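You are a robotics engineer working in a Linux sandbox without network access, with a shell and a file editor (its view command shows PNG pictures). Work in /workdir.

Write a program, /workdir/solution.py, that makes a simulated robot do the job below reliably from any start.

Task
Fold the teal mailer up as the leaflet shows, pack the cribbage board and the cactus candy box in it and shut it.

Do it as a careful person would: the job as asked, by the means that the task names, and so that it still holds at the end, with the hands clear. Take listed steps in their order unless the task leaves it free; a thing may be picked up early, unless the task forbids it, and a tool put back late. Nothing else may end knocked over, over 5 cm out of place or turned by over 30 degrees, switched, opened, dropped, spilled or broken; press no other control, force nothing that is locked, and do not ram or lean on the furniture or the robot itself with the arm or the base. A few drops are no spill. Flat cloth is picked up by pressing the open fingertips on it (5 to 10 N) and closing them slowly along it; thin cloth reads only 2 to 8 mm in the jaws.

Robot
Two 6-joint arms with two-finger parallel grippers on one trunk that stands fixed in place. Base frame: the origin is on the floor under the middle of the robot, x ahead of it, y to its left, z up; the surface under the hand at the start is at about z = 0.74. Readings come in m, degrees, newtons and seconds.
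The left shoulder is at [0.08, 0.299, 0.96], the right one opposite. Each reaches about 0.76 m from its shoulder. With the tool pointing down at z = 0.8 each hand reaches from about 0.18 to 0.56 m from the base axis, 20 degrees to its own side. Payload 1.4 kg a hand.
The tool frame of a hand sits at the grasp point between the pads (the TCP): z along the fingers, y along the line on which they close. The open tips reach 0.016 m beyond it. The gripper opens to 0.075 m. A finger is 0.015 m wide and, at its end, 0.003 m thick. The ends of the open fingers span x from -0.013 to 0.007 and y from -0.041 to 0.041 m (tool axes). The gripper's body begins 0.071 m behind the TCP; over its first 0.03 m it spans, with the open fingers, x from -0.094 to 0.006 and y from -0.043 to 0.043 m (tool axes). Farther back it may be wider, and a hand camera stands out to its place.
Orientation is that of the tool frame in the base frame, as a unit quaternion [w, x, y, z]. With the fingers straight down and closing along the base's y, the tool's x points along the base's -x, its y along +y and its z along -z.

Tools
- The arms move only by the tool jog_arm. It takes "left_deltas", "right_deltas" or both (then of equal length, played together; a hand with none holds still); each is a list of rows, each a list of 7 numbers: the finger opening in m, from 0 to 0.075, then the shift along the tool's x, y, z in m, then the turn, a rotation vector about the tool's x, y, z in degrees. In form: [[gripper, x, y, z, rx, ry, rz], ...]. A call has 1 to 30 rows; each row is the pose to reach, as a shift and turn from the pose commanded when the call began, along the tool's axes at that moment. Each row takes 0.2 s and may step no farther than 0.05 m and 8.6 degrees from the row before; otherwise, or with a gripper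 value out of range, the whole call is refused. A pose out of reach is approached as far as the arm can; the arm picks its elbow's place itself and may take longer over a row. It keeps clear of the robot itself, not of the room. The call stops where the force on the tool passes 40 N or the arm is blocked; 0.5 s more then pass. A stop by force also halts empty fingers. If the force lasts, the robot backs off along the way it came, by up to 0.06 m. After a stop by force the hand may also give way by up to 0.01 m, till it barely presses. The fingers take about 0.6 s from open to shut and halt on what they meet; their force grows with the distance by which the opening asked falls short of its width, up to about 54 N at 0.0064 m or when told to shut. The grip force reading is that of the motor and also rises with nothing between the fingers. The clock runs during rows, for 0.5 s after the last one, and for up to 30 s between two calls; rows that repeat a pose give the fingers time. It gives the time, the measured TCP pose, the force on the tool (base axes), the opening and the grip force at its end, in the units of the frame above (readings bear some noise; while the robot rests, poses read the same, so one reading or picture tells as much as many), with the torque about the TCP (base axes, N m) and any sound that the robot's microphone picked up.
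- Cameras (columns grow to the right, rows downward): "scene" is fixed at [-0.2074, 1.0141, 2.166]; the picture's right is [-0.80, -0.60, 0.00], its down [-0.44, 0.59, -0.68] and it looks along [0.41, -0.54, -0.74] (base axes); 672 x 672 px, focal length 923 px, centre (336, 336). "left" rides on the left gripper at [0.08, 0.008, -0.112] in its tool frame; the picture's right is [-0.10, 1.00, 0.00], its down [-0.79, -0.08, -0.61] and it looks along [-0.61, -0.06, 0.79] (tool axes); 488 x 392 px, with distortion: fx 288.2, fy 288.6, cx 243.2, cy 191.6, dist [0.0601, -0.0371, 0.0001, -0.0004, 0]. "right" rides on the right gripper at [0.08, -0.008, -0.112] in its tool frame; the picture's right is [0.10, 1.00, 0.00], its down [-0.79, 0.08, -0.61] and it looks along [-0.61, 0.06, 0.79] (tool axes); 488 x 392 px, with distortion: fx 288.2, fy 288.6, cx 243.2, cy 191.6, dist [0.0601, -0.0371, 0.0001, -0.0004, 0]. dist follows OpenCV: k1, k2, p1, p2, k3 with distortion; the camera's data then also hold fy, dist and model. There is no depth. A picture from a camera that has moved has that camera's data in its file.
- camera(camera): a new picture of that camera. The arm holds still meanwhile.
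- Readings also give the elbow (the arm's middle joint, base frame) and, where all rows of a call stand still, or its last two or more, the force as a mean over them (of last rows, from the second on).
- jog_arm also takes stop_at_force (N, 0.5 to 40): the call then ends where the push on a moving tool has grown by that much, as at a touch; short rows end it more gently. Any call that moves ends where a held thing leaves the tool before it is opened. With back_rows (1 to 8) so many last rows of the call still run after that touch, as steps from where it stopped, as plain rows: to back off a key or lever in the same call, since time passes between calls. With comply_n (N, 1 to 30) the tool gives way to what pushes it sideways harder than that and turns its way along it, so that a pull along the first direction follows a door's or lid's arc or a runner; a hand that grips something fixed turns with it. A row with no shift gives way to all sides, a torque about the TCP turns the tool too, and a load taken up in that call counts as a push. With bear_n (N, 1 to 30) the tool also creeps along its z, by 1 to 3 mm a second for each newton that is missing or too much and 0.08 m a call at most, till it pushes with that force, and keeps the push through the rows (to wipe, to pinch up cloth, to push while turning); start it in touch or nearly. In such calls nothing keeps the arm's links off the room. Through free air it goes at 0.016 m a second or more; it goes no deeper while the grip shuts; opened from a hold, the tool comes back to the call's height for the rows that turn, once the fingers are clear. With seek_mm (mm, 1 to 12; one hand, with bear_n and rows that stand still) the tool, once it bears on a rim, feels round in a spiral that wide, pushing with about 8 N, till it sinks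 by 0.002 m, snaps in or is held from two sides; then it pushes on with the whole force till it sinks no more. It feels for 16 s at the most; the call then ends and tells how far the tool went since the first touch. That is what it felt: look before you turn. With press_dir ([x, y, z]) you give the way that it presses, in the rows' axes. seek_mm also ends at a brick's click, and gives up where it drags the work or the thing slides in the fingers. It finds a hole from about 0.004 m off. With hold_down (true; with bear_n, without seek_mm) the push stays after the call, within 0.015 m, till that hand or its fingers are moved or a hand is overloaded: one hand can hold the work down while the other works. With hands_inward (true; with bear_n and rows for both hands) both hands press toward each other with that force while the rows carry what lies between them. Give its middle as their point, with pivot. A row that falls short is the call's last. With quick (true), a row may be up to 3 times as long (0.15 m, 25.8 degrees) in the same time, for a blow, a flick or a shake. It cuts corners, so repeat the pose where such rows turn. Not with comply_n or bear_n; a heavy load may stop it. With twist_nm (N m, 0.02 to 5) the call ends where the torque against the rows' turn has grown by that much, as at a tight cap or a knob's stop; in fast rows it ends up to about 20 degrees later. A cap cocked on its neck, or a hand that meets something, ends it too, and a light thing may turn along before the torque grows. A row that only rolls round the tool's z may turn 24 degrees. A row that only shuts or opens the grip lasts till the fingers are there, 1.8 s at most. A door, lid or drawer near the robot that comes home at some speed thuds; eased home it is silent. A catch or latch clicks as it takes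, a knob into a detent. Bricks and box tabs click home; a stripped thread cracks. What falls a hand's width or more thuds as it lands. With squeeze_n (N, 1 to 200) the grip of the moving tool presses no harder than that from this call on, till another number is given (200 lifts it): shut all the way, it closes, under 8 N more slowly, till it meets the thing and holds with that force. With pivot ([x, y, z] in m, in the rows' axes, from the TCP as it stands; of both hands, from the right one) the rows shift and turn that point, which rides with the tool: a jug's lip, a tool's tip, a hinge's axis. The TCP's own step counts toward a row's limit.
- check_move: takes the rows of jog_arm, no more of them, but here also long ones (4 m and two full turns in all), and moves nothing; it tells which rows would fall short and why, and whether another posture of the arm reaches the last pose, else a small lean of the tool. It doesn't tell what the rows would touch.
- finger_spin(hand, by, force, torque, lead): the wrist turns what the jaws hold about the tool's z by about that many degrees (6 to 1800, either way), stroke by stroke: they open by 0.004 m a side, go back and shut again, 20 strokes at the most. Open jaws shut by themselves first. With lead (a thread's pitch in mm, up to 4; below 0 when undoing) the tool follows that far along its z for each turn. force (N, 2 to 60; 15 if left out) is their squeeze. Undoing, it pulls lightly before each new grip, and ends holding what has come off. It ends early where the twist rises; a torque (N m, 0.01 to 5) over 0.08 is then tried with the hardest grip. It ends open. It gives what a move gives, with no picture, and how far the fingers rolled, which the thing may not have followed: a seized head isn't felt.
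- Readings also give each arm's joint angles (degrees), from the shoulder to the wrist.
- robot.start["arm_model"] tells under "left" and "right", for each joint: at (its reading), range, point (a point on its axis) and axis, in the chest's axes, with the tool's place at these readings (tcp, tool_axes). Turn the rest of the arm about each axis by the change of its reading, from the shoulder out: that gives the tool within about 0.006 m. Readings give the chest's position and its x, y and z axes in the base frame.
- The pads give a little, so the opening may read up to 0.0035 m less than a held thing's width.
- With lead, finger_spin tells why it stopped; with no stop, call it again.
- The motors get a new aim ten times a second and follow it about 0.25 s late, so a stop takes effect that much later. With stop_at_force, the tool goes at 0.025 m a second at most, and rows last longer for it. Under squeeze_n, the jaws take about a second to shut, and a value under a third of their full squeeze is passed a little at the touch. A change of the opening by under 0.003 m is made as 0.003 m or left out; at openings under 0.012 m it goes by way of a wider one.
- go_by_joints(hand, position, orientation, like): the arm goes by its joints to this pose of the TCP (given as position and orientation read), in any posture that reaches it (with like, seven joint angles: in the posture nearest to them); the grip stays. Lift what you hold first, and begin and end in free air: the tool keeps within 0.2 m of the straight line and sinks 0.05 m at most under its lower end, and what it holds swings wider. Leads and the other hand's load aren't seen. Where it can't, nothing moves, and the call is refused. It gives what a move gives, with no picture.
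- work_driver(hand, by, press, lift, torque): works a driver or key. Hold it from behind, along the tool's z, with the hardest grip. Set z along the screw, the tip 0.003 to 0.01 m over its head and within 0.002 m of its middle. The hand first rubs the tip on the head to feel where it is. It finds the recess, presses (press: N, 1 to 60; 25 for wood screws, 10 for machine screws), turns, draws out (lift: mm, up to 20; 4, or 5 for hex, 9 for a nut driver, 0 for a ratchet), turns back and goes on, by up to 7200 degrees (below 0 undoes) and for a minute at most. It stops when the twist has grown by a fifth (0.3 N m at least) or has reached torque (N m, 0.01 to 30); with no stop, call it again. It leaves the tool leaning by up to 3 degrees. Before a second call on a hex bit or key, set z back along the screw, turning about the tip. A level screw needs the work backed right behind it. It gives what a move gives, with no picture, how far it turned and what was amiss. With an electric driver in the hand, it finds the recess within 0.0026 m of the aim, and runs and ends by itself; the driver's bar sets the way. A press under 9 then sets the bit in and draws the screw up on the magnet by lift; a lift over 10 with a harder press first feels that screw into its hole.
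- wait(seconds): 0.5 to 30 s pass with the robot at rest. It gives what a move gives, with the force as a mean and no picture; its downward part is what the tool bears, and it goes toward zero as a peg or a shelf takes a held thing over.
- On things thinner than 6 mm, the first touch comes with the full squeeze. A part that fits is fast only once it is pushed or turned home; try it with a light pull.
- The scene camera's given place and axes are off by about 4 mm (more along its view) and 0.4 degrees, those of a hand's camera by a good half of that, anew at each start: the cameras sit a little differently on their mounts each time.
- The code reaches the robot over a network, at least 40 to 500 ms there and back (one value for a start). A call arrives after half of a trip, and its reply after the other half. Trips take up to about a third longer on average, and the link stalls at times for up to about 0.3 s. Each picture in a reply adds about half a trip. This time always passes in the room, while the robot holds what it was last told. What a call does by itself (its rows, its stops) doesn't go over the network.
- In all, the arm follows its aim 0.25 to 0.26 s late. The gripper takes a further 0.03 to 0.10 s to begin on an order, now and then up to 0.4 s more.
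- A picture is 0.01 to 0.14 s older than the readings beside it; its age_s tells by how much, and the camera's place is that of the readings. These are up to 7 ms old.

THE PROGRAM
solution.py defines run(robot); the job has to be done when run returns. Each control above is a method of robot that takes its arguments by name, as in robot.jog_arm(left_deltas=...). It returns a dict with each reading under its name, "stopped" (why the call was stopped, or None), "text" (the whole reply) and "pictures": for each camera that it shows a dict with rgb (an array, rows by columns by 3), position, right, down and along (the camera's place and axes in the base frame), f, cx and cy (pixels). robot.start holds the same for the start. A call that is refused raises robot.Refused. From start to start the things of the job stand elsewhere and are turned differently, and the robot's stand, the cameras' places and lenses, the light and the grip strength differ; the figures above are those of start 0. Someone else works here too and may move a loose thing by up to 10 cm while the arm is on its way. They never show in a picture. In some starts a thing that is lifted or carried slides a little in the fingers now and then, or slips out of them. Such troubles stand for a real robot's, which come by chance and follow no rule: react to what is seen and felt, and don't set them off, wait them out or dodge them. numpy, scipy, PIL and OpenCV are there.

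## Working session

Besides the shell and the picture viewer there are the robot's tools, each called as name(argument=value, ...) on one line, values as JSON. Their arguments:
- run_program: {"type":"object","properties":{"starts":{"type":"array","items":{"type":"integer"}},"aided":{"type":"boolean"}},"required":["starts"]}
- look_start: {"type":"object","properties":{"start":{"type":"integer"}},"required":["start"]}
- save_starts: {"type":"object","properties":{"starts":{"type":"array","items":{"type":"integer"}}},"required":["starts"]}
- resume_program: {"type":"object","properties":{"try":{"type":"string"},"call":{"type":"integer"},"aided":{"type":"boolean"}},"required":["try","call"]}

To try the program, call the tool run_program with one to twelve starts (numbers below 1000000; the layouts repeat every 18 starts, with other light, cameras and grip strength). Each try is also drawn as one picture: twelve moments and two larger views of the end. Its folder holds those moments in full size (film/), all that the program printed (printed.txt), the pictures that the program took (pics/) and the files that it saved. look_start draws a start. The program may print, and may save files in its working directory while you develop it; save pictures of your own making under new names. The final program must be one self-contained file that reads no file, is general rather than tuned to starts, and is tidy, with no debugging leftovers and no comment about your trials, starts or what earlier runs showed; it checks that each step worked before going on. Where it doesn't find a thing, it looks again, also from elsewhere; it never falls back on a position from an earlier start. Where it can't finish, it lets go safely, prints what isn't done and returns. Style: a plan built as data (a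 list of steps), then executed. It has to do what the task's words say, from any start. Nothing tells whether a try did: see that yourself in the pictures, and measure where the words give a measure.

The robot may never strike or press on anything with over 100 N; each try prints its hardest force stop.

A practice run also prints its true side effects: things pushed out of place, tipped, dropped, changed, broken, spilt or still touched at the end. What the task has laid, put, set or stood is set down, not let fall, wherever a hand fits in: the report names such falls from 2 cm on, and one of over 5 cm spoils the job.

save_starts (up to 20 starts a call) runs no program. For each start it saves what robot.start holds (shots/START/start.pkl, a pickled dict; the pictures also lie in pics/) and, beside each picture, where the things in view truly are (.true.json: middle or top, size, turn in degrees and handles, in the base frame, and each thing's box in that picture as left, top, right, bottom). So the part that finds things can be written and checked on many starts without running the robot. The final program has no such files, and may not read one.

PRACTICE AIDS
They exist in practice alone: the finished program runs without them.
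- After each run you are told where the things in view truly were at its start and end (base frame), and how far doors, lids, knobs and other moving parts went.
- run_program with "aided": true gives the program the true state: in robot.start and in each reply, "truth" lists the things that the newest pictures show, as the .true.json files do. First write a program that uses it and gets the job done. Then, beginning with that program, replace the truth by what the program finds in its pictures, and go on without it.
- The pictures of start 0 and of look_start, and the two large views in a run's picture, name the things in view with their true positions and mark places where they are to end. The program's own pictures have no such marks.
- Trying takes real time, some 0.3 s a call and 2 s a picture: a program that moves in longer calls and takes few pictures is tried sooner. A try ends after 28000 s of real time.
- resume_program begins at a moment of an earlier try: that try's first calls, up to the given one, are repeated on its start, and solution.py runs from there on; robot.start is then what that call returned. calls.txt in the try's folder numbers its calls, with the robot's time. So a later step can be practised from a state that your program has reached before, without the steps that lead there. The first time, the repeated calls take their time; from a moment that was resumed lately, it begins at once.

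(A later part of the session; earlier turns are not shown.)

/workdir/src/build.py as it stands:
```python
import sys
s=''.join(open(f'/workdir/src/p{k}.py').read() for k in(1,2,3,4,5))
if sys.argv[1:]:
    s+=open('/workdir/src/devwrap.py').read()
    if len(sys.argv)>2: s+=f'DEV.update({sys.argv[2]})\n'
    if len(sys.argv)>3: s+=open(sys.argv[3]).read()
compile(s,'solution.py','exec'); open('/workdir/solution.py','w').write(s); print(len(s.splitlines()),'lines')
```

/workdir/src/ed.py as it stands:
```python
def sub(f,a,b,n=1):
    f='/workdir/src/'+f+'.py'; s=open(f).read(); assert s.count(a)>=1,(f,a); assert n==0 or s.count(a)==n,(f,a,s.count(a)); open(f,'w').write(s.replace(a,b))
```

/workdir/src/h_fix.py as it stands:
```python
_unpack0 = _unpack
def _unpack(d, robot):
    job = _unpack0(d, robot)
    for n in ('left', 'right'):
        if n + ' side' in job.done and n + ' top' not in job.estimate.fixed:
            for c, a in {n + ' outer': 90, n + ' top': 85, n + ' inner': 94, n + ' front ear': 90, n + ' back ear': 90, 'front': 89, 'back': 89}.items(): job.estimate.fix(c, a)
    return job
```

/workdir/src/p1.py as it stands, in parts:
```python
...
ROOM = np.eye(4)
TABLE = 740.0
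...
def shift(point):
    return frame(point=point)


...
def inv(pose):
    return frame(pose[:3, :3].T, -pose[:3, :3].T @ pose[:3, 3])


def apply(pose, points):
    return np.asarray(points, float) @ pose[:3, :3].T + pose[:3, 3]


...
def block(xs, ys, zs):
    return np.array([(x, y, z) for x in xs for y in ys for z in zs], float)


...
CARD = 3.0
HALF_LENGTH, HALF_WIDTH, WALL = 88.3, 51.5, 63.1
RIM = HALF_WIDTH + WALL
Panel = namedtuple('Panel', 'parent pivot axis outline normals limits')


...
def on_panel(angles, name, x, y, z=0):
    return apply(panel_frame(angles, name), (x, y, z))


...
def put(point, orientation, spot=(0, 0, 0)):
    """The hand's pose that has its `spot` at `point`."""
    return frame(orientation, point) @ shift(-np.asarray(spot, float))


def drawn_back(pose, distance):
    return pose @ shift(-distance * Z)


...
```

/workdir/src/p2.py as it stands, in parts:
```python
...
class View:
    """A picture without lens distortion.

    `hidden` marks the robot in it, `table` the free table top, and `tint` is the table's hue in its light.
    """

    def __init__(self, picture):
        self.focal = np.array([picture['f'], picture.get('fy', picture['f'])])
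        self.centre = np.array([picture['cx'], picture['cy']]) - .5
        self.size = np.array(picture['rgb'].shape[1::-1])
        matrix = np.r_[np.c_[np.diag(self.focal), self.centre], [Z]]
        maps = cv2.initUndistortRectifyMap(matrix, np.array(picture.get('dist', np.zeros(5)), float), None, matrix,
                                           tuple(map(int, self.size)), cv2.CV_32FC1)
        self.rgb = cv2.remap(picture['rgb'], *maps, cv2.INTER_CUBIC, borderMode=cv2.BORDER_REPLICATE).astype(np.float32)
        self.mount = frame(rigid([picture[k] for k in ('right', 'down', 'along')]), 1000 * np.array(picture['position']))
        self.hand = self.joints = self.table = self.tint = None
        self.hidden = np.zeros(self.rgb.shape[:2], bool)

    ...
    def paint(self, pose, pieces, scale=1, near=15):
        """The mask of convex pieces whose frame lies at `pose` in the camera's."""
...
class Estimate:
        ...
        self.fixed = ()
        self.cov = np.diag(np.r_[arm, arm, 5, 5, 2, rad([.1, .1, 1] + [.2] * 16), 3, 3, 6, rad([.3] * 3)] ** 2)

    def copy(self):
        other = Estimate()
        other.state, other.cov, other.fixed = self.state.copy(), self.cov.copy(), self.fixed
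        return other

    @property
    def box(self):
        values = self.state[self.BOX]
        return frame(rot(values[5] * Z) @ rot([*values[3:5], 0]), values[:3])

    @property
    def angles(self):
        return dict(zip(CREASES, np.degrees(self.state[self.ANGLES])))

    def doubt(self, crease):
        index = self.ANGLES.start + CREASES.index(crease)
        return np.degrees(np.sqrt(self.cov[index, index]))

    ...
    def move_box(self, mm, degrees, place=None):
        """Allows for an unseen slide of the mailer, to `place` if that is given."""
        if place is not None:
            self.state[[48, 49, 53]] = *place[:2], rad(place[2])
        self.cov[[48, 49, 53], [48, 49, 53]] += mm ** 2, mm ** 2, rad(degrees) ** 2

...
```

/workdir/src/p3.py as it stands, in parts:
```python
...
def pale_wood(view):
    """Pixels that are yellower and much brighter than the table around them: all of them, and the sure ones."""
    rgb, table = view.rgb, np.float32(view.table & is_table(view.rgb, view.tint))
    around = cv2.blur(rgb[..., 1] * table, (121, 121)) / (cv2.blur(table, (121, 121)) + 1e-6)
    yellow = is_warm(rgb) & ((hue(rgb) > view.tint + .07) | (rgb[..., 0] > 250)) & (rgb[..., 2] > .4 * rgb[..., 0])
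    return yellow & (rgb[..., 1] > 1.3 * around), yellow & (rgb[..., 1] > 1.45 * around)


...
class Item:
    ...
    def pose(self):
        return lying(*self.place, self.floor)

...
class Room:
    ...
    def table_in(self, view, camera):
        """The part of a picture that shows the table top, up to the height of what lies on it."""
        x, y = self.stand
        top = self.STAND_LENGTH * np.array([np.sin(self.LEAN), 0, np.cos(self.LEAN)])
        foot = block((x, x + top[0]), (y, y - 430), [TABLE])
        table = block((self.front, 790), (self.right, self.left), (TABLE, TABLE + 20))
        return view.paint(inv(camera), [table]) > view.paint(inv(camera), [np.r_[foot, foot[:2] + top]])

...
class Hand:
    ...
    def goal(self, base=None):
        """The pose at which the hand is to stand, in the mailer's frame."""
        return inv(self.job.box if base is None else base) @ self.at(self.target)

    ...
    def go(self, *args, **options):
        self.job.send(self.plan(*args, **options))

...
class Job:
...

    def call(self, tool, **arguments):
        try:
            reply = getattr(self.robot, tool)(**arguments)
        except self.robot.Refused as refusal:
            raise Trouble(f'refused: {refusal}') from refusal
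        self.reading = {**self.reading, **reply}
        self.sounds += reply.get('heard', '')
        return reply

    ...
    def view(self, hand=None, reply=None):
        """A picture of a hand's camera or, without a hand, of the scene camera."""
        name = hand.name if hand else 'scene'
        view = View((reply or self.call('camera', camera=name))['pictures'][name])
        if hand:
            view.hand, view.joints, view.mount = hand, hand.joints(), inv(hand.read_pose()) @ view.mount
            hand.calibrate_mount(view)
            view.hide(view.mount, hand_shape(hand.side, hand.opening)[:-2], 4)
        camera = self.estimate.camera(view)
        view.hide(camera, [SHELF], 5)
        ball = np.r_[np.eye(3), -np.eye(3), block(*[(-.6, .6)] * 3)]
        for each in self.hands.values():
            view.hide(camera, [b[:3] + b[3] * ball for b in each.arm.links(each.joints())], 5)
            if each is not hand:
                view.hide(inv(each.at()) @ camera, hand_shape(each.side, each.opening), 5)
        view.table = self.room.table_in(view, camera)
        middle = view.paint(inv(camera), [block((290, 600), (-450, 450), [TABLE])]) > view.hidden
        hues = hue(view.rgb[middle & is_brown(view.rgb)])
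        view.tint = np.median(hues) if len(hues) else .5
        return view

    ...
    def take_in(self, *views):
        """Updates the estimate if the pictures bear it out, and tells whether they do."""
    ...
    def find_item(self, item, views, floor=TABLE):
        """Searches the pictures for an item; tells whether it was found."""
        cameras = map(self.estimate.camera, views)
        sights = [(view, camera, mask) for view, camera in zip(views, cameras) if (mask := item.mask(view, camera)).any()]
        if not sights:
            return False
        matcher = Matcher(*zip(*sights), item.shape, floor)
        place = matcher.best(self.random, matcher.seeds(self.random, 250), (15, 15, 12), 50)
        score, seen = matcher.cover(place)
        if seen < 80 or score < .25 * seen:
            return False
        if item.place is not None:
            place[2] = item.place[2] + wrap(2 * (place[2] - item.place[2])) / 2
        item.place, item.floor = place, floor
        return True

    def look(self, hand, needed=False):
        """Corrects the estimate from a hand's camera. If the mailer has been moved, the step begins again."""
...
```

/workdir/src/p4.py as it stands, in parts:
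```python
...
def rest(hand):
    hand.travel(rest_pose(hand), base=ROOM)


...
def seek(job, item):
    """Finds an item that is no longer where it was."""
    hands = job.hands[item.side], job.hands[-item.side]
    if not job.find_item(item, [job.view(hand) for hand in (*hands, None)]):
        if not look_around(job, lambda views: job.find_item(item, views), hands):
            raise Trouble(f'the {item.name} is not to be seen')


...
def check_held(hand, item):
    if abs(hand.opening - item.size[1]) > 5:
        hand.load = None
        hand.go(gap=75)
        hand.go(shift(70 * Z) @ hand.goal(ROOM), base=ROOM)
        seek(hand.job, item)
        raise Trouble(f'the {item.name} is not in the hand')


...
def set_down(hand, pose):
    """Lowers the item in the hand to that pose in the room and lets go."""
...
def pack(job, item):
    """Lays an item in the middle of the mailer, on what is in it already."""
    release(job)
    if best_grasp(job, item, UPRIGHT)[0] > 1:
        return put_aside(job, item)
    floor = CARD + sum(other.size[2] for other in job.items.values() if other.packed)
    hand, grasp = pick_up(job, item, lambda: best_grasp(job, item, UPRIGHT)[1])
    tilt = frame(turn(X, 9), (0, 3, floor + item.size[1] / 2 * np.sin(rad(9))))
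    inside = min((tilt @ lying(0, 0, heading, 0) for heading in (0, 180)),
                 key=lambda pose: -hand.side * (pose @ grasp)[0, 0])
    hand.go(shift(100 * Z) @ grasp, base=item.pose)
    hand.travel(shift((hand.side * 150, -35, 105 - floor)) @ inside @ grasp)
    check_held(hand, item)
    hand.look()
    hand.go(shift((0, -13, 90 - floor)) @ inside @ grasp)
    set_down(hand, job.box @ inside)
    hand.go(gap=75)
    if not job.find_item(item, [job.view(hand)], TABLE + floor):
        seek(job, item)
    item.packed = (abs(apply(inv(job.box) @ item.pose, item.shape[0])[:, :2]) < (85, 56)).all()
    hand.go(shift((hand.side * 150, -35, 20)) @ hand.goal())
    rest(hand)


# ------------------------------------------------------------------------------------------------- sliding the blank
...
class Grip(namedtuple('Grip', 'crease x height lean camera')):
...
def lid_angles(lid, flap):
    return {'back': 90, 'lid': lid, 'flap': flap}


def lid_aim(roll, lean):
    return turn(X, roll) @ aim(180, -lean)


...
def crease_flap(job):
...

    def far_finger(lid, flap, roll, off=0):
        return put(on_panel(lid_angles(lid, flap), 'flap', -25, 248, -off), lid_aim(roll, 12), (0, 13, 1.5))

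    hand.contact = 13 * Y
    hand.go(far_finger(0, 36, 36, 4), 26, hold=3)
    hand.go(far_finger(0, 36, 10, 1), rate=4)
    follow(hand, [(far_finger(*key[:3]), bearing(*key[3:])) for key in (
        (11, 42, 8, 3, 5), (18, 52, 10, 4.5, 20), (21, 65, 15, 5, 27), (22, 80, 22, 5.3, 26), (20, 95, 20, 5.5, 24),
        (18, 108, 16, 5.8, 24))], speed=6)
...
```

View /workdir/pics/m.png

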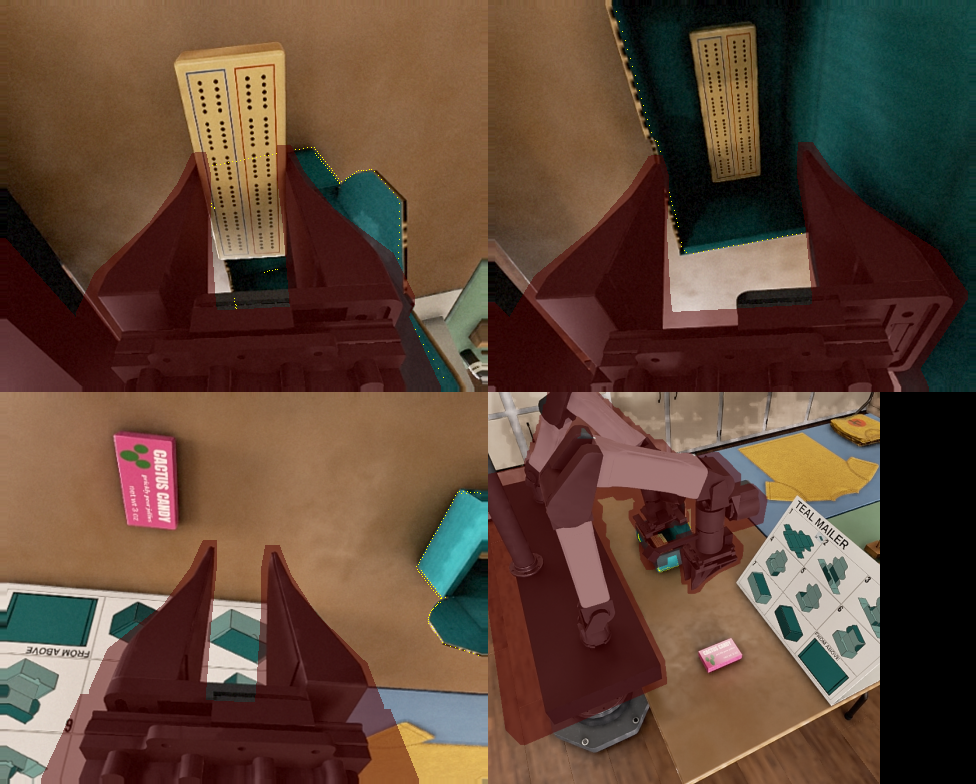

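```bash
cd /workdir && cat > /tmp/e.py <<'EOF'
exec(open('src/ed.py').read())
sub('p2', """    `hidden` marks the robot in it, `table` the free table top, and `tint` is the table's hue in its light.
""", """    `hidden` marks the robot in it, `table` the free table top and `inside` the hollow of the folded mailer. `tint` is
    the table's hue in its light.
""")
sub('p2', "self.hand = self.joints = self.table = self.tint = None", "self.hand = self.joints = self.table = self.inside = self.tint = None")
sub('p3', '''    """Pixels that are yellower and much brighter than the table around them: all of them, and the sure ones."""
''', '''    """Pixels that are yellower and brighter than the table, or brown in the mailer: all of them, and the sure ones."""
''')
sub('p3', """    return yellow & (rgb[..., 1] > 1.3 * around), yellow & (rgb[..., 1] > 1.45 * around)
""", """    shaded = view.inside & (rgb[..., 0] > rgb[..., 1]) & (rgb[..., 1] > rgb[..., 2] + 6)
    return (yellow & (rgb[..., 1] > ratio * around) | shaded for ratio in (1.3, 1.45))
""")
sub('p3', """        view.table = self.room.table_in(view, camera)
        middle =""", """        view.table = self.room.table_in(view, camera)
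        view.inside = view.paint(inv(camera) @ self.box, [HOLLOW] * self.is_folded) > 0
        middle =""")
sub('p3', """    def call(self, tool, **arguments):""", """    @property
    def is_folded(self):
        return {'left top', 'right top'} <= set(self.estimate.fixed)

    def call(self, tool, **arguments):""")
sub('p1', """RIM = HALF_WIDTH + WALL
""", """RIM = HALF_WIDTH + WALL
HOLLOW = block((-78, 78), (-46, 46), (CARD, 55))
""")
sub('p3', """        item.place, item.floor = place, floor
        return True
""", """        item.place, item.floor = place, floor
        item.packed = self.is_folded and (abs(apply(inv(self.box), item.pose[:3, 3])[:2]) < (45, 35)).all()
        return True
""")
sub('p4', """    set_down(hand, job.box @ inside)
    hand.go(gap=75)
    if not job.find_item(item, [job.view(hand)], TABLE + floor):
        seek(job, item)
    item.packed = (abs(apply(inv(job.box) @ item.pose, item.shape[0])[:, :2]) < (85, 56)).all()
    hand.go(shift((hand.side * 150, -35, 20)) @ hand.goal())
    rest(hand)
""", """    set_down(hand, job.box @ inside)
    job.estimate.move_box(4, 2)
    view = job.view(hand)
    job.take_in(view)
    hand.go(shift((hand.side * 150, -35, 20)) @ hand.goal())
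    rest(hand)
    if not job.find_item(item, [view], TABLE + floor):
        seek(job, item)
""")
sub('p4', """        hand.go(gap=75)
        hand.go(shift(70 * Z) @ hand.goal(ROOM), base=ROOM)
""", """        hand.go(gap=item.size[1] + 9)
        hand.go(drawn_back(hand.goal(), 70))
""")
EOF
python3 /tmp/e.py; python3 src/build.py dev "halt=1" src/h_fix.py
```

```text
2359 lines
```

resume_program(try="100_start11", call=358, aided=true)

```text
start 11: the program ran to its end; ended at 938 s after 138 calls; force stops 0; side effects: none; picture: runs/102_start11/film.png
truly, at the start (base frame, m): teal mailer middle [0.408, 0.015, 0.741], turned -99.0 degrees; cribbage board middle [0.529, 0.264, 0.748], turned 51.0 degrees; teal mailer inside top [0.412, 0.014, 0.743], turned -99.0 degrees; cactus candy box middle [0.23, -0.163, 0.749], turned 91.0 degrees; teal mailer right front ear middle [0.31, -0.079, 0.741], turned to -0.0 degrees (shut 90.0, open 0.0); teal mailer right outer wall middle [0.389, -0.104, 0.741], turned to -0.0 degrees (shut 90.0, open 0.0); teal mailer right wall top middle [0.383, -0.138, 0.741], turned to -0.0 degrees (shut 90.0, open 0.0); teal mailer right inner wall middle [0.378, -0.172, 0.741], turned to -0.0 degrees (shut 90.0, open 0.0); teal mailer front wall middle [0.326, 0.028, 0.741], turned to 0.0 degrees (shut 90.0, open 0.0); teal mailer right back ear middle [0.471, -0.104, 0.741], turned to 0.0 degrees (shut 90.0, open 0.0); teal mailer back wall middle [0.49, 0.001, 0.741], turned to -0.0 degrees (shut 90.0, open 0.0); teal mailer left front ear middle [0.344, 0.134, 0.741], turned to -0.0 degrees (shut 90.0, open 0.0); teal mailer right lid wing middle [0.554, -0.11, 0.741], turned to 0.0 degrees (shut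 90.0, open 0.0); teal mailer left outer wall middle [0.427, 0.133, 0.741], turned to -0.0 degrees (shut 90.0, open 0.0); teal mailer lid middle [0.57, -0.011, 0.741], turned to -0.0 degrees (shut 90.0, open 0.0); teal mailer left back ear middle [0.505, 0.108, 0.741], turned to 0.0 degrees (shut 90.0, open 0.0)
truly, at the end (base frame, m): teal mailer left wall top middle [0.406, 0.133, 0.805], turned to 81.4 degrees (shut 90.0, open 0.0); teal mailer left outer wall middle [0.406, 0.136, 0.773], turned to 89.6 degrees (shut 90.0, open 0.0); teal mailer left inner wall middle [0.406, 0.129, 0.775], turned to 97.9 degrees (shut 90.0, open 0.0); teal mailer left lid wing middle [0.408, 0.125, 0.779], turned to 89.3 degrees (shut 90.0, open 0.0); teal mailer lid middle [0.409, 0.048, 0.802], turned to 91.4 degrees (shut 90.0, open 0.0); teal mailer front wall middle [0.356, 0.047, 0.773], turned to 89.2 degrees (shut 90.0, open 0.0); teal mailer tuck flap middle [0.359, 0.047, 0.772], turned to 88.1 degrees (shut 90.0, open 0.0); teal mailer right wall top middle [0.411, -0.037, 0.805], turned to 86.2 degrees (shut 90.0, open 0.0); mailer leaflet middle [0.589, -0.425, 0.873], turned -90.0 degrees; teal mailer right outer wall middle [0.411, -0.04, 0.773], turned to 89.6 degrees (shut 90.0, open 0.0); teal mailer back wall middle [0.459, 0.049, 0.773], turned to 91.2 degrees (shut 90.0, open 0.0); teal mailer right lid wing middle [0.412, -0.029, 0.779], turned to 90.7 degrees (shut 90.0, open 0.0)
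truly, parts that move: teal mailer right front ear turns from 90 (shut) to 0 (open) degrees: -0 at the start, -0 to 89.5 on the way, 89.5 at the end; teal mailer right outer wall turns from 90 (shut) to 0 (open) degrees: -0 at the start, -0 to 89.6 on the way, 89.6 at the end; teal mailer right wall top turns from 90 (shut) to 0 (open) degrees: -0 at the start, -0 to 86.8 on the way, 86.2 at the end; teal mailer right inner wall turns from 90 (shut) to 0 (open) degrees: -0 at the start, -0 to 93.2 on the way, 93.2 at the end; teal mailer front wall turns from 90 (shut) to 0 (open) degrees: 0 at the start, 0 to 90.8 on the way, 89.2 at the end; teal mailer right back ear turns from 90 (shut) to 0 (open) degrees: 0 at the start, 0 to 89.5 on the way, 89.4 at the end; teal mailer back wall turns from 90 (shut) to 0 (open) degrees: -0 at the start, -0 to 91.2 on the way, 91.2 at the end; teal mailer left front ear turns from 90 (shut) to 0 (open) degrees: -0 at the start, -0 to 89.5 on the way, 89.5 at the end
DONE
box[411 53 -89] err[3 5 0] fr=88 ba=91 li=92 fl=85(88) lfe=90 lbe=90 lo=90 lt=84 li=94(98) lw=90 rfe=90 rbe=90 ro=90 rt=84 ri=94 rw=90
```

```bash
cd /workdir && cut -c1-220 runs/102_start11/log.txt | sed -E 's/ (lfe|lbe|lo|lt|rfe|rbe|ro|rt|ri)=[0-9()]+//g; s/ li=9[0-9]\(9[0-9]\)//' | tail -n +20
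```

```text
  374 pack:1401 |l[-151 -30 110] e[-1 2 -1] F[0 1 0] g41.2/48 
  375 LOOK l 62/109 l[-2 2 -0] box[356 22 -89] err[3 2 0] fr=88 ba=89 li=3(0) rw=2
  376 pack:1404 |l[2 -12 99] e[2 -2 3] F[-1 -1 -0] g41.2/50 
  377 set_down:1319 |l[1 2 22] e[1 -1 1] F[-0 0 0] g41.2/49 
  378 set_down:1321 |l[-1 3 10] e[-1 0 3] F[-1 -1 3] g41.2/49 
  379 set_down:1322 |l[-1 4 11] e[-1 2 3] F[-1 -0 2] g51.2/0 M[350 20 -89 0] 
  380 set_down:1324 |l[-3 -11 92] e[-3 -0 -1] F[0 -0 -1] g51.2/0 
  381 LOOK l 38/40 l[2 2 -1] box[354 24 -89] err[5 4 0] fr=88 ba=89 li=3(-0) rw=2
  382 pack:1409 |l[-145 -40 113] e[3 4 0] F[0 -1 -1] g51.2/0 
  383 rest:1216 |l[-284 -61 192] e[3 -4 1] F[-0 -0 -0] g51.2/0 
  383 ITEM cribb 1v [355 21 -89] err[2 3 -0]
# pack the candy box
== pack the candy box | call 383 t=684 real=36 cpu=5 | box[354 24 -89] err[5 4 0] fr=88 ba=89 li=3(-0) rw=2
  384 approach:1286 |r[435 -58 55] e[3 2 1] F[-0 -1 0] g75.0/0 
  385 ITEM candy 1v [327 -411 -1] err[0 2 -1]
  386 pick_up:1306 |r[432 -64 -7] e[-0 -3 -1] F[0 0 -0] g75.0/0 
  387 pick_up:1307 |r[433 -63 -32] e[0 -2 -1] F[-1 0 0] g75.0/0 
  388 pick_up:1308 |r[432 -64 -33] e[-0 -2 -2] F[-1 -2 2] g54.6/50 
  389 pick_up:1311 |r[433 -61 -0] e[0 1 -4] F[-0 0 -2] g54.6/49 
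  390 pack:1400 |r[430 -62 68] e[-3 -0 -1] F[1 -1 -0] g54.6/50 
  391 pack:1401 |r[175 -28 79] e[1 -1 -0] F[0 0 -0] g54.6/50 
  392 LOOK r BAD 51/137 r[0 0 0] box[354 24 -89] err[5 4 0] fr=88 ba=89 li=3(-0) rw=2
  394 LOOK rls 278/453 l[-1 -5 1] r[-1 -1 -0] box[352 25 -89] err[3 5 0] fr=88 ba=89 li=3(-0) rw=3
  395 pack:1404 |r[22 -7 63] e[-2 -2 -0] F[2 -0 -1] g54.6/50 
  396 set_down:1319 |r[23 9 5] e[-1 1 -1] F[-0 -0 -0] g54.6/50 
  397 set_down:1321 |r[25 8 -9] e[1 0 -0] F[0 1 -1] g54.6/50 
  398 set_down:1322 |r[25 10 -9] e[1 2 -0] F[-1 0 1] g64.4/0 M[347 21 -88 0] 
  399 set_down:1324 |r[27 -7 76] e[3 -1 -2] F[-0 -1 -2] g64.4/0 
  400 LOOK r 27/46 r[3 2 -0] box[350 27 -88] err[4 6 -0] fr=88 ba=89 li=3(-1) rw=3
  401 pack:1409 |r[174 -37 101] e[-3 2 4] F[-1 1 1] g64.4/0 
  402 rest:1216 |r[333 -93 157] e[-1 2 1] F[0 -0 -2] g64.4/0 
  402 ITEM candy 1v [350 30 93] err[2 7 1]
# fold the lid's left wing in
== fold the lid's left wing in | call 402 t=717 real=65 cpu=10 | box[350 27 -88] err[4 6 -0] fr=88 ba=89 li=3(-1) rw=3
  403 take_hold:1519 |r[80 -55 93] e[3 -1 -2] F[1 0 -0] g30.5/0 
  404 LOOK r 99/143 r[-1 0 1] box[350 27 -88] err[4 6 0] fr=89 ba=89
  405 take_hold:1521 |r[71 -56 81] e[2 -3 -2] F[0 -0 1] g30.5/0 
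  406 take_hold:1522 |r[38 -47 43] e[-2 5 1] F[1 -1 1] g30.5/0 
  407 take_hold:1523 |r[37 -48 43] e[-3 4 1] F[0 -1 -0] g2.5/53 M[350 21 -88 0] 
    place [338 80 -112] usual (325, 79, -114) strain 0.00
  408 carry:1539 |r[37 -47 1] e[-3 4 1] F[-0 -0 3] g2.5/53 
  409 carry:1540 |r[-37 -74 1] e[1 -1 1] F[1 -1 -0] g2.5/54 M[333 71 -112 0] 
  410 LOOK r 59/73 r[-5 1 0] box[335 75 -113] err[2 4 -1] fr=89 ba=89
  411 station:1579 |r[37 -51 0] e[2 -0 0] F[3 -0 5] g2.5/53 
  412 fold_in:1806 |l[-161 62 184] e[-7 -3 2] F[1 -2 -1] Q[5 44 57 87 55 -64] 
  413 LOOK l 156/202 l[-0 1 -0] box[334 74 -112] err[1 3 -0] fr=89 ba=89
  414 fold_in:1808 |l[-113 79 124] e[2 6 -1] F[-1 1 1] 
  415 fold_in:1811 |l[-100 2 106] e[7 -7 -3] F[-2 2 -1] lw=69
  416 fold_in:1811 |l[-67 -5 111] e[6 -3 -0] F[-2 1 -0] lw=105
  417 fold_in:1811 |l[-42 31 122] e[1 4 4] F[-1 -1 1] li=-4 lw=151
  419 fold_in:1813 |l[-138 -19 155] e[1 -3 -3] F[-0 -1 -1] lw=90
  422 LOOK lrs 322/485 l[2 0 1] r[1 0 0] box[334 76 -112] err[1 5 -0] fr=89 ba=88 lw=90
    inspect lw88>90 324/483 | lw60>89 325/483 | lw30>38 275/482 | lw0>0 277/450
  423 rest:1216 |l[-200 -132 194] e[-1 -2 3] F[-1 1 0] 
# fold the lid's right wing in
== fold the lid's right wing in | call 423 t=765 real=132 cpu=19 | box[334 76 -112] err[1 5 -0] fr=89 ba=88 lw=90
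    place [350 20 -90] usual (350, 20, -90) strain 0.00
  424 carry:1539 |r[36 -50 1] e[1 0 1] F[2 -0 1] g2.5/54 
  425 carry:1540 |r[96 -4 2] e[-1 -7 2] F[-1 -2 2] g2.5/53 M[340 23 -89 1] 
  426 LOOK r 57/60 r[4 5 -2] box[344 25 -89] err[4 2 -0] fr=89 ba=89 lw=89
  427 let_go:1552 |r[36 -50 -0] e[-3 -5 2] F[-1 -0 -1] g2.5/53 
  428 let_go:1553 |r[38 -48 -0] e[-1 -3 2] F[0 -0 -0] g29.7/0 
  429 let_go:1555 |r[79 -48 56] e[-1 -3 0] F[-1 -0 -1] g29.7/0 
  430 LOOK r 81/106 r[0 -1 1] box[345 25 -89] err[4 4 -0] fr=89 ba=88 lw=90
  431 rest:1216 |r[336 -82 157] e[1 0 0] F[-1 -0 -0] g29.7/0 
  432 take_hold:1519 |l[-75 -54 94] e[2 -1 -1] F[0 0 1] g30.0/0 
  433 LOOK l 100/133 l[-1 3 -1] box[344 24 -89] err[3 3 -0] fr=89 ba=89 lw=90
  434 take_hold:1521 |l[-69 -52 83] e[-0 0 0] F[0 1 0] g30.0/0 
  435 take_hold:1522 |l[-41 -54 40] e[-1 -2 -1] F[-1 -1 1] g30.0/0 
  436 take_hold:1523 |l[-40 -53 41] e[-0 -1 -0] F[-2 -1 2] g2.5/53 
    place [343 -84 -66] usual (335, -85, -64) strain 0.00
  437 carry:1539 |l[-41 -52 -1] e[-1 -1 -0] F[-0 -1 0] g2.5/53 
  438 carry:1540 |l[91 -64 0] e[-1 1 0] F[-2 -1 0] g2.5/53 M[343 -86 -65 0] 
  439 LOOK l 58/97 l[0 -2 -1] box[345 -84 -65] err[2 2 -0] fr=89 ba=89 lw=89
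  440 station:1579 |l[-42 -52 -2] e[-2 1 -0] F[-3 0 5] g2.5/53 
  441 fold_in:1806 |r[153 66 182] e[-1 0 0] F[-2 -3 -0] Q[4 45 54 87 53 -67] 
  442 LOOK r 166/201 r[3 1 -0] box[344 -83 -65] err[2 3 -0] fr=89 ba=89 lw=89
  443 fold_in:1808 |r[115 71 120] e[1 -2 -5] F[-0 2 0] 
  444 fold_in:1811 |r[103 10 111] e[-4 1 2] F[2 2 0] rw=63
  445 fold_in:1811 |r[68 0 115] e[-5 2 4] F[2 1 0] li=0 rw=106
  446 fold_in:1811 |r[43 34 123] e[1 7 5] F[2 1 -1] li=-4 rw=153
  448 fold_in:1813 |r[142 -14 163] e[3 3 5] F[-0 -0 -2] li=-2 rw=91
  451 LOOK rls 340/418 l[-0 0 0] r[-2 1 1] box[344 -82 -65] err[2 4 -0] fr=89 ba=89 li=-2 lw=89 rw=91
    inspect rw88>91 340/418 | rw60>91 341/417 | rw30>34 281/383 | rw0>-1 286/399
  452 rest:1216 |r[184 -146 189] e[-1 -2 -2] F[1 -0 -0] 
# bend the tuck flap
== bend the tuck flap | call 452 t=825 real=207 cpu=27 | box[344 -82 -65] err[2 4 -0] fr=89 ba=89 li=-2 lw=89 rw=91
    place [403 55 -87] usual (372, 50, -92) strain 0.05
  453 carry:1539 |l[-41 -52 -1] e[-1 1 -0] F[-2 0 0] g2.5/53 
  454 carry:1540 |l[-158 73 -1] e[-1 -3 -0] F[-1 -1 1] g2.5/53 M[395 47 -87 0] 
  455 LOOK l 60/81 l[-2 4 2] box[399 53 -87] err[4 6 0] fr=89 ba=89 li=-2 lw=89 rw=91
  456 let_go:1552 |l[-42 -51 1] e[-0 -2 -0] F[0 -0 -2] g2.5/53 
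  457 let_go:1553 |l[-43 -50 1] e[-1 -1 -0] F[0 0 1] g29.7/0 
  458 let_go:1555 |l[-81 -47 61] e[0 2 2] F[1 0 -2] g29.7/0 
  459 LOOK l 109/132 l[2 -1 -1] box[400 54 -87] err[4 5 -0] fr=89 ba=90 li=-2 lw=89 rw=91
  460 rest:1216 |l[-261 -121 157] e[1 0 -1] F[1 -0 -1] g29.7/0 
  461 crease_flap:2024 |l[-37 47 238] e[2 2 -2] F[-0 -0 1] g44.5/0 
  462 LOOK l 98/140 l[-1 -2 0] box[402 53 -87] err[6 4 -0] fr=89 ba=90 lw=90 rw=91
  463 crease_flap:2026 |l[-31 56 200] e[-1 -1 4] F[-1 -1 0] g44.5/0 
  464 crease_flap:2027 |l[-31 55 198] e[-1 -2 1] F[-1 -1 0] g2.2/53 M[400 50 -88 0] fl=5
  465 crease_flap:2031 |l[-32 5 169] e[-2 -0 -1] F[1 -2 5] g2.2/53 li=9 fl=69
  467 crease_flap:2034 |l[-31 35 191] e[-1 3 0] F[-1 -1 0] g2.2/54 li=-1 fl=38
  468 crease_flap:2040 |l[-25 35 195] e[1 0 -0] F[1 0 0] g26.0/0 
  469 crease_flap:2041 |l[-25 30 193] e[-0 -3 -1] F[-1 -1 -1] g26.0/0 
  470 crease_flap:2042 |l[-25 19 168] e[0 27 26] F[-2 -2 11] g27.2/5 li=4 fl=80
  472 crease_flap:2046 |l[-26 26 212] e[-1 -1 -1] F[-1 -1 -1] g26.0/0 li=2 fl=46
  475 LOOK lrs 255/364 l[1 -4 1] r[2 -2 1] box[404 54 -87] err[4 5 -0] fr=89 ba=90 li=5(2) fl=43(46) lw=90 rw=89
    inspect fl48>43 256/364 | fl20>20 183/304
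# shut the lid
== shut the lid | call 475 t=884 real=266 cpu=35 | box[404 54 -87] err[4 5 -0] fr=89 ba=90 li=5(2) fl=43(46) lw=90 rw=89
  476 shut_lid:2060 |l[-10 38 229] e[1 1 4] F[-0 0 -1] g75.0/0 
  477 LOOK l 129/178 l[-1 3 -2] box[402 54 -88] err[2 5 -1] fr=89 ba=90 li=3 fl=47 lw=90 rw=89
  478 shut_lid:2063 |l[-11 41 191] e[-1 0 -3] F[1 0 2] g75.0/0 
  479 shut_lid:2066 |l[-10 5 157] e[0 4 1] F[1 0 4] g68.9/0 li=19 fl=83
  480 shut_lid:2067 |l[-11 -10 135] e[-1 2 3] F[-2 -3 5] g45.6/1 li=28 fl=110
  481 shut_lid:2068 |l[-9 -9 129] e[1 4 5] F[-1 -1 6] g27.4/3 M[409 47 -89 0] fl=122
  482 shut_lid:2069 |l[-8 -32 89] e[2 1 1] F[-0 0 3] g27.7/4 li=56
  483 shut_lid:2070 |l[-8 -35 67] e[2 1 0] F[0 0 2] g27.7/4 li=70
  484 shut_lid:2077 |l[-12 -12 86] e[-1 -1 -5] F[-0 -0 0] g62.2/0 li=73 fl=103
  485 shut_lid:2079 |l[-12 -16 64] e[-1 -0 -4] F[-0 2 3] g62.2/0 li=91 fl=89
  486 shut_lid:2080 |l[-12 -17 63] e[-1 -1 -6] F[-1 -0 12] g62.2/0 
  488 shut_lid:2082 |l[-8 -16 147] e[2 -0 -2] F[0 -0 -1] g62.2/0 
  489 rest:1216 |l[-291 -106 191] e[-2 -3 -0] F[0 2 0] g62.2/0 
  492 LOOK lrs 346/428 l[-2 -12 2] r[0 -7 0] box[411 53 -89] err[3 5 0] fr=88 ba=91 li=92 fl=85(88) lw=90 rw=90
    inspect li90>92 fl88>85 346/428 | li10>9 fl60>60 233/370 | li35>46 fl60>63 279/398 | li60>66 fl60>73 276/405
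  493 clear_hands:2145 |l[-293 -117 193] e[0 1 -0] F[-0 0 0] g62.2/0 
  494 clear_hands:2145 |r[361 -133 189] e[-1 -0 -0] F[-0 -0 0] 
  495 rest:1216 |l[-288 -114 190] e[2 1 -1] F[1 -1 -1] g62.2/0 
  496 rest:1216 |r[360 -127 191] e[-0 1 0] F[1 -1 -0] 
== END | call 496 t=938 real=304 cpu=42 | box[411 53 -89] err[3 5 0] fr=88 ba=91 li=92 fl=85(88) lw=90 rw=90
```

View /workdir/runs/102_start11/film.png

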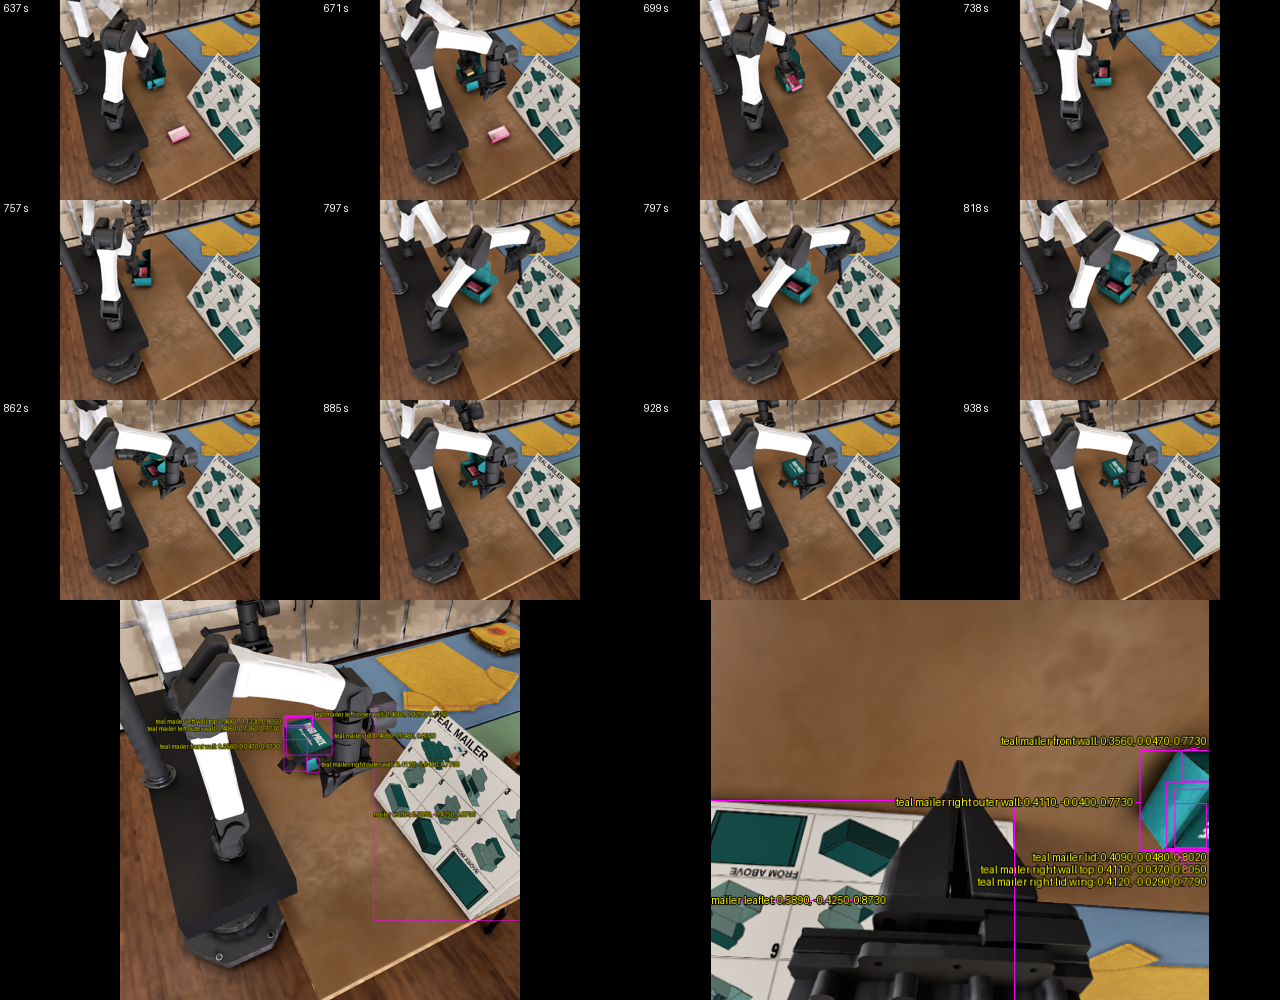

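```bash
cd /workdir && grep -n "^def " dev/ops.py | tr '\n' ' '; echo; grep -n -i -A32 "def push_flap\|def flap_push\|def crease_flap" dev/ops.py | cut -c1-200 | head -90
```

```text
3:def here(b,h,off=(0,0,0)): return (inv(b.M)@b.tip(h)@np.r_[A(off)/1000,1])[:3]*1000 4:def hol(g): return A((0,g/2+3,0)) 5:def stroke(b,x,roll,g1,Fd=19,Flat=5): 16:def rollup(b,p,a0,a1,g0,g1,parts=1,lx=0): 21:def leave(b,p,a,g,back=22): 26:def seat(b,x,d,Fd): 29:def stroke2(b,x,roll,d=11,Fd=18): 33:def shut(b,x,end,d=5,Fd=15): 43:def contact(ang,n,E,u,o,s): 47:def sweep(b,h,angf,n,E,u,of,angles,s=15,T=2,Nr=0,other={},**kw): 52:def press(b,h,p,o,F,look=True): 57:def touch_edge(b,h,p,u,o,c,N,gap=0): 61:def wait(b,t): 63:def inplane(a,lx,az=180): 66:def QR(b,p,Rm,off=(0,0,0)): return b.M@T(Rm,A(p,float)/1000)@T(None,-A(off,float)/1000) 67:def shut2(b,x,end=52,d=5,Fd=15,t=12,lx=-14): 77:def park(b,h,c,yaw,to,toyaw): 80:def grasp_front(b,h,x,az,depth=22,lx=0): 83:def rolled(b,G,r): 85:def backwall(b): 101:def overbend_front(b,x,Mt,end=53,lx=-14,t=12): 106:def setbox(b,Mt,mm=6,deg=3): 108:def overbend_back(b,h,Mt,top=143,t=12): 119:def other(h): return R if h==L else L 120:def sgn(h): return -1 if h==L else 1 121:def mir(o,s): return tuple(o) if s<0 else (180-o[0],-o[1],o[2]) 122:def wallgrip(h,x,lean,a=0,d=0,z=32): 124:def hold_front(b,h,x,lean,Mt,F=5,z=32): 130:def carry(b,h,Mt,F=5): 133:def unhold(b,h): 136:def ear(b,h,t,top=148,hold=6,r=34,zc=22): 147:def nudge(b,h): 152:def flap_under(b,h,y=-8): 158:def flap_up(b,h,y=-8): 167:def side_roll(b,h,y=-3,ly=-32): 182:def press_ear(b,h,F=7,r=19,o=(180,-32,-22)): 187:def eargrip(s,th,d=0): return T(Rx(th-90)@Ry(s*30)@ori(0 if s<0 else 180),at(dict(bw=th),'bw',s*109,51.5+37,1.5)/1000)@T(None,(0,0,-d/1000)) 188:def hold_ear(b,h,Mt,F=5,to=91): 193:def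 side_press(b,h,Fs=(5,10,15,20)): 199:def side_lock(b,h,y=-3,ly=-32): 208:def unear(b,h): 210:def rise(b,h,z=.95,g=None): 212:def pack(b,h,c,yaw,az,width,zt,z0,y=3,ly=-9,lx=0): 220:def wing(b,h,top=150,hold=8,r=42,zc=58): 231:def resync(b): 234:def flap_pt(h,l,tf,o,r=37,x=28,out=0): 237:def close_lid(b,h): 250:def press_lid(b,h,F=12): 257:def tilt_lid(b,h,top=50,lean=22,t=6): 266:def fold_lid(b,h,top=88,t=10,sl=60): 275:def on_top(b,h,l,tf,n,x,y,o,out=0): 278:def push(a,F): return F*(Rx(a)@A((0,0,-1.))) 279:def crease_top(b,h): 291:def tuck(b,h,r=45): 301:def fork(h,l,tf,roll,gap,lean=10,x=10,r=35,out=0): 305:def fork_gap(l,tf,roll,r=35): 308:def crease_flap(b,h,top=70): 315:def crease_more(b,h,gap=26): 322:def shut_lid(b,h): 
308:def crease_flap(b,h,top=70):
309-    s=sgn(h); k=h[0]; b.at[h]=np.zeros(3); l0=b.ang['l']
310-    G=lambda l,tf,roll,d=0:b.M@T(Rx(roll)@Ry(s*12)@ori(180 if s<0 else 0),at(dict(bw=90,l=l,tf=tf),'tf',s*30,247,1.5)/1000)@T(None,(0,0,-d/1000))
311-    b.go(**{h:[b.Q((s*110,-55,160),mir((180,-25,-15),s)),b.Q((s*60,-15,232),mir((180,-15,-20),s)),G(l0,0,l0+18,42)],'g'+k:.045}); b.look(h); b.go(**{h:G(l0,0,l0+7)}); b.go(**{'g'+k:0},hold=3); b.s
312-    for keys in([(5,12),(7,28)],[(8,48),(8,top)]):
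313-        b.go(**{h:[G(l,tf,l+tf) for l,tf in keys],'F'+k:push(10,3)},v=.012,w=4); b.show('rolled',[h])
314-    wait(b,8); b.go(**{h:[G(4,52,56),G(0,36,36)],'F'+k:(0,0,0)},v=.012,w=4); b.show('back',[h]); b.ckpt('t3')
315-def crease_more(b,h,gap=26):
316-    s=sgn(h); k=h[0]; b.at[h]=A((0,-s*gap/2000,0))
317-    G=lambda l,tf,roll,out=0:b.M@T(Rx(roll)@Ry(s*12)@ori(180 if s<0 else 0),at(dict(bw=90,l=l,tf=tf),'tf',s*25,248,-out)/1000)@T(None,A((0,s*gap/2,-1.5))/1000)
318-    b.go(**{h:G(0,36,36,4),'g'+k:gap/1000},hold=3); b.go(**{h:G(0,36,10,1)},w=4); b.show('open',[h],(0,-s*gap/2,0))
319-    for keys in([(11,42,8,3,5),(18,52,10,4.5,20)],[(21,65,15,5,27),(22,80,22,5.3,26)],[(20,95,20,5.5,24),(18,108,16,5.8,24)]):
320-        b.go(**{h:[G(*key[:3]) for key in keys],'F'+k:[push(key[4],key[3]) for key in keys]},v=.006); b.show('flap%d/%d'%keys[-1][:2],[h],(0,-s*gap/2,0))
321-    wait(b,8); b.go(**{h:[G(12,80,14,0),G(5,60,12,8),G(5,60,12,35)],'F'+k:(0,0,0)},v=.012); b.show('free',[h])
322-def shut_lid(b,h):
323-    s=sgn(h); k=h[0]; b.at[h]=A((0,s*.02,0))
324-    def run(keys,**kw):
325-        b.go(**{h:[b.M@fork(h,*key[:4]) for key in keys],'g'+k:[key[3]/1000 for key in keys],'F'+k:[push(key[5],key[4]) for key in keys]},**kw); b.show('lid%d/%d'%keys[-1][:2],[h],(0,s*keys[-1][3]
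326-    l0,t0=b.ang['l'],b.ang['tf']
327-    b.go(**{h:b.M@T(None,(0,0,.03))@fork(h,l0,t0,12,75,out=3),'g'+k:.075}); b.look(h); b.go(**{h:b.M@fork(h,l0,t0,10,75,out=3)},v=.01); b.ckpt('u')
328-    run([(12,t0+8,10,75,2,5),(18,85,8,70,3.8,17)],v=.006); run([(22,100,4,58,4.8,24),(25,112,0,46,5,26)],v=.006); b.cam(h)
329-    run([(26,118,0,39,4,20),(26,125,0,33,2.5,10),(26,130,0,29,2,0)],v=.003,hold=3); b.cam(h)
330-    run([(40,130,14,29,2.5,0),(53,130,27,29,2.5,5)],v=.008); run([(60,130,34,29,2.5,10),(67,130,41,29,2.5,12)],v=.008); b.cam(h); b.ckpt('v')
331-    p=here(b,h,(0,-s*29/2,0)); sl=(inv(frames(dict(bw=90,l=67))['l'])@np.r_[p/1000,1])[1]*1000; print('rear finger at',sl-114.6)
332-    P=lambda l,roll,gap:b.M@T(Rx(roll)@Ry(s*10)@ori(180 if s<0 else 0),at(dict(bw=90,l=l),'l',s*10,sl)/1000)@T(None,A((0,s*gap/2,-1.5))/1000); b.at[h]=A((0,-s*.03,0)); b.heard=''
333-    b.go(**{h:[P(67,30,34),P(68,15,45),P(69,3,62)],'g'+k:[.034,.045,.062],'F'+k:push(-5,2.7)},v=.004,w=3,hold=2); b.show('open',[h]); b.cam(h)
334-    b.go(**{h:[P(80,0,62),P(89,0,62)],'F'+k:push(0,4)},v=.006); b.show('down',[h]); b.go(**{'F'+k:push(0,12)},hold=3); b.show('pressed',[h]); wait(b,3)
335-    b.go(**{h:T(None,(0,0,.08))@b.des[h],'F'+k:(0,0,0)},v=.01); b.show('off',[h]); wait(b,3); b.show('end',[]); print(b.heard); b.cam(h)
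```

```bash
cd /workdir && cat > /tmp/e.py <<'EOF'
exec(open('src/ed.py').read())
sub('p4', """    def far_finger(lid, flap, roll, off=0):
        return put(on_panel(lid_angles(lid, flap), 'flap', -25, 248, -off), lid_aim(roll, 12), (0, 13, 1.5))

    hand.contact = 13 * Y
    hand.go(far_finger(0, 36, 36, 4), 26, hold=3)
    hand.go(far_finger(0, 36, 10, 1), rate=4)
""", """    def far_finger(lid, flap, roll, off=0):
        return put(on_panel(lid_angles(lid, flap), 'flap', -25, 248, -off), lid_aim(roll, 12), (0, 22, 1.5))

    hand.contact = 22 * Y
    hand.go(gap=26, hold=2)
    hand.go(far_finger(0, 36, 36, 4), [44], speed=6, hold=2)
    hand.go(far_finger(0, 36, 10, 1), rate=4)
""")
EOF
python3 /tmp/e.py; python3 src/build.py dev "halt=1" src/h_fix.py
```

```text
2360 lines
```

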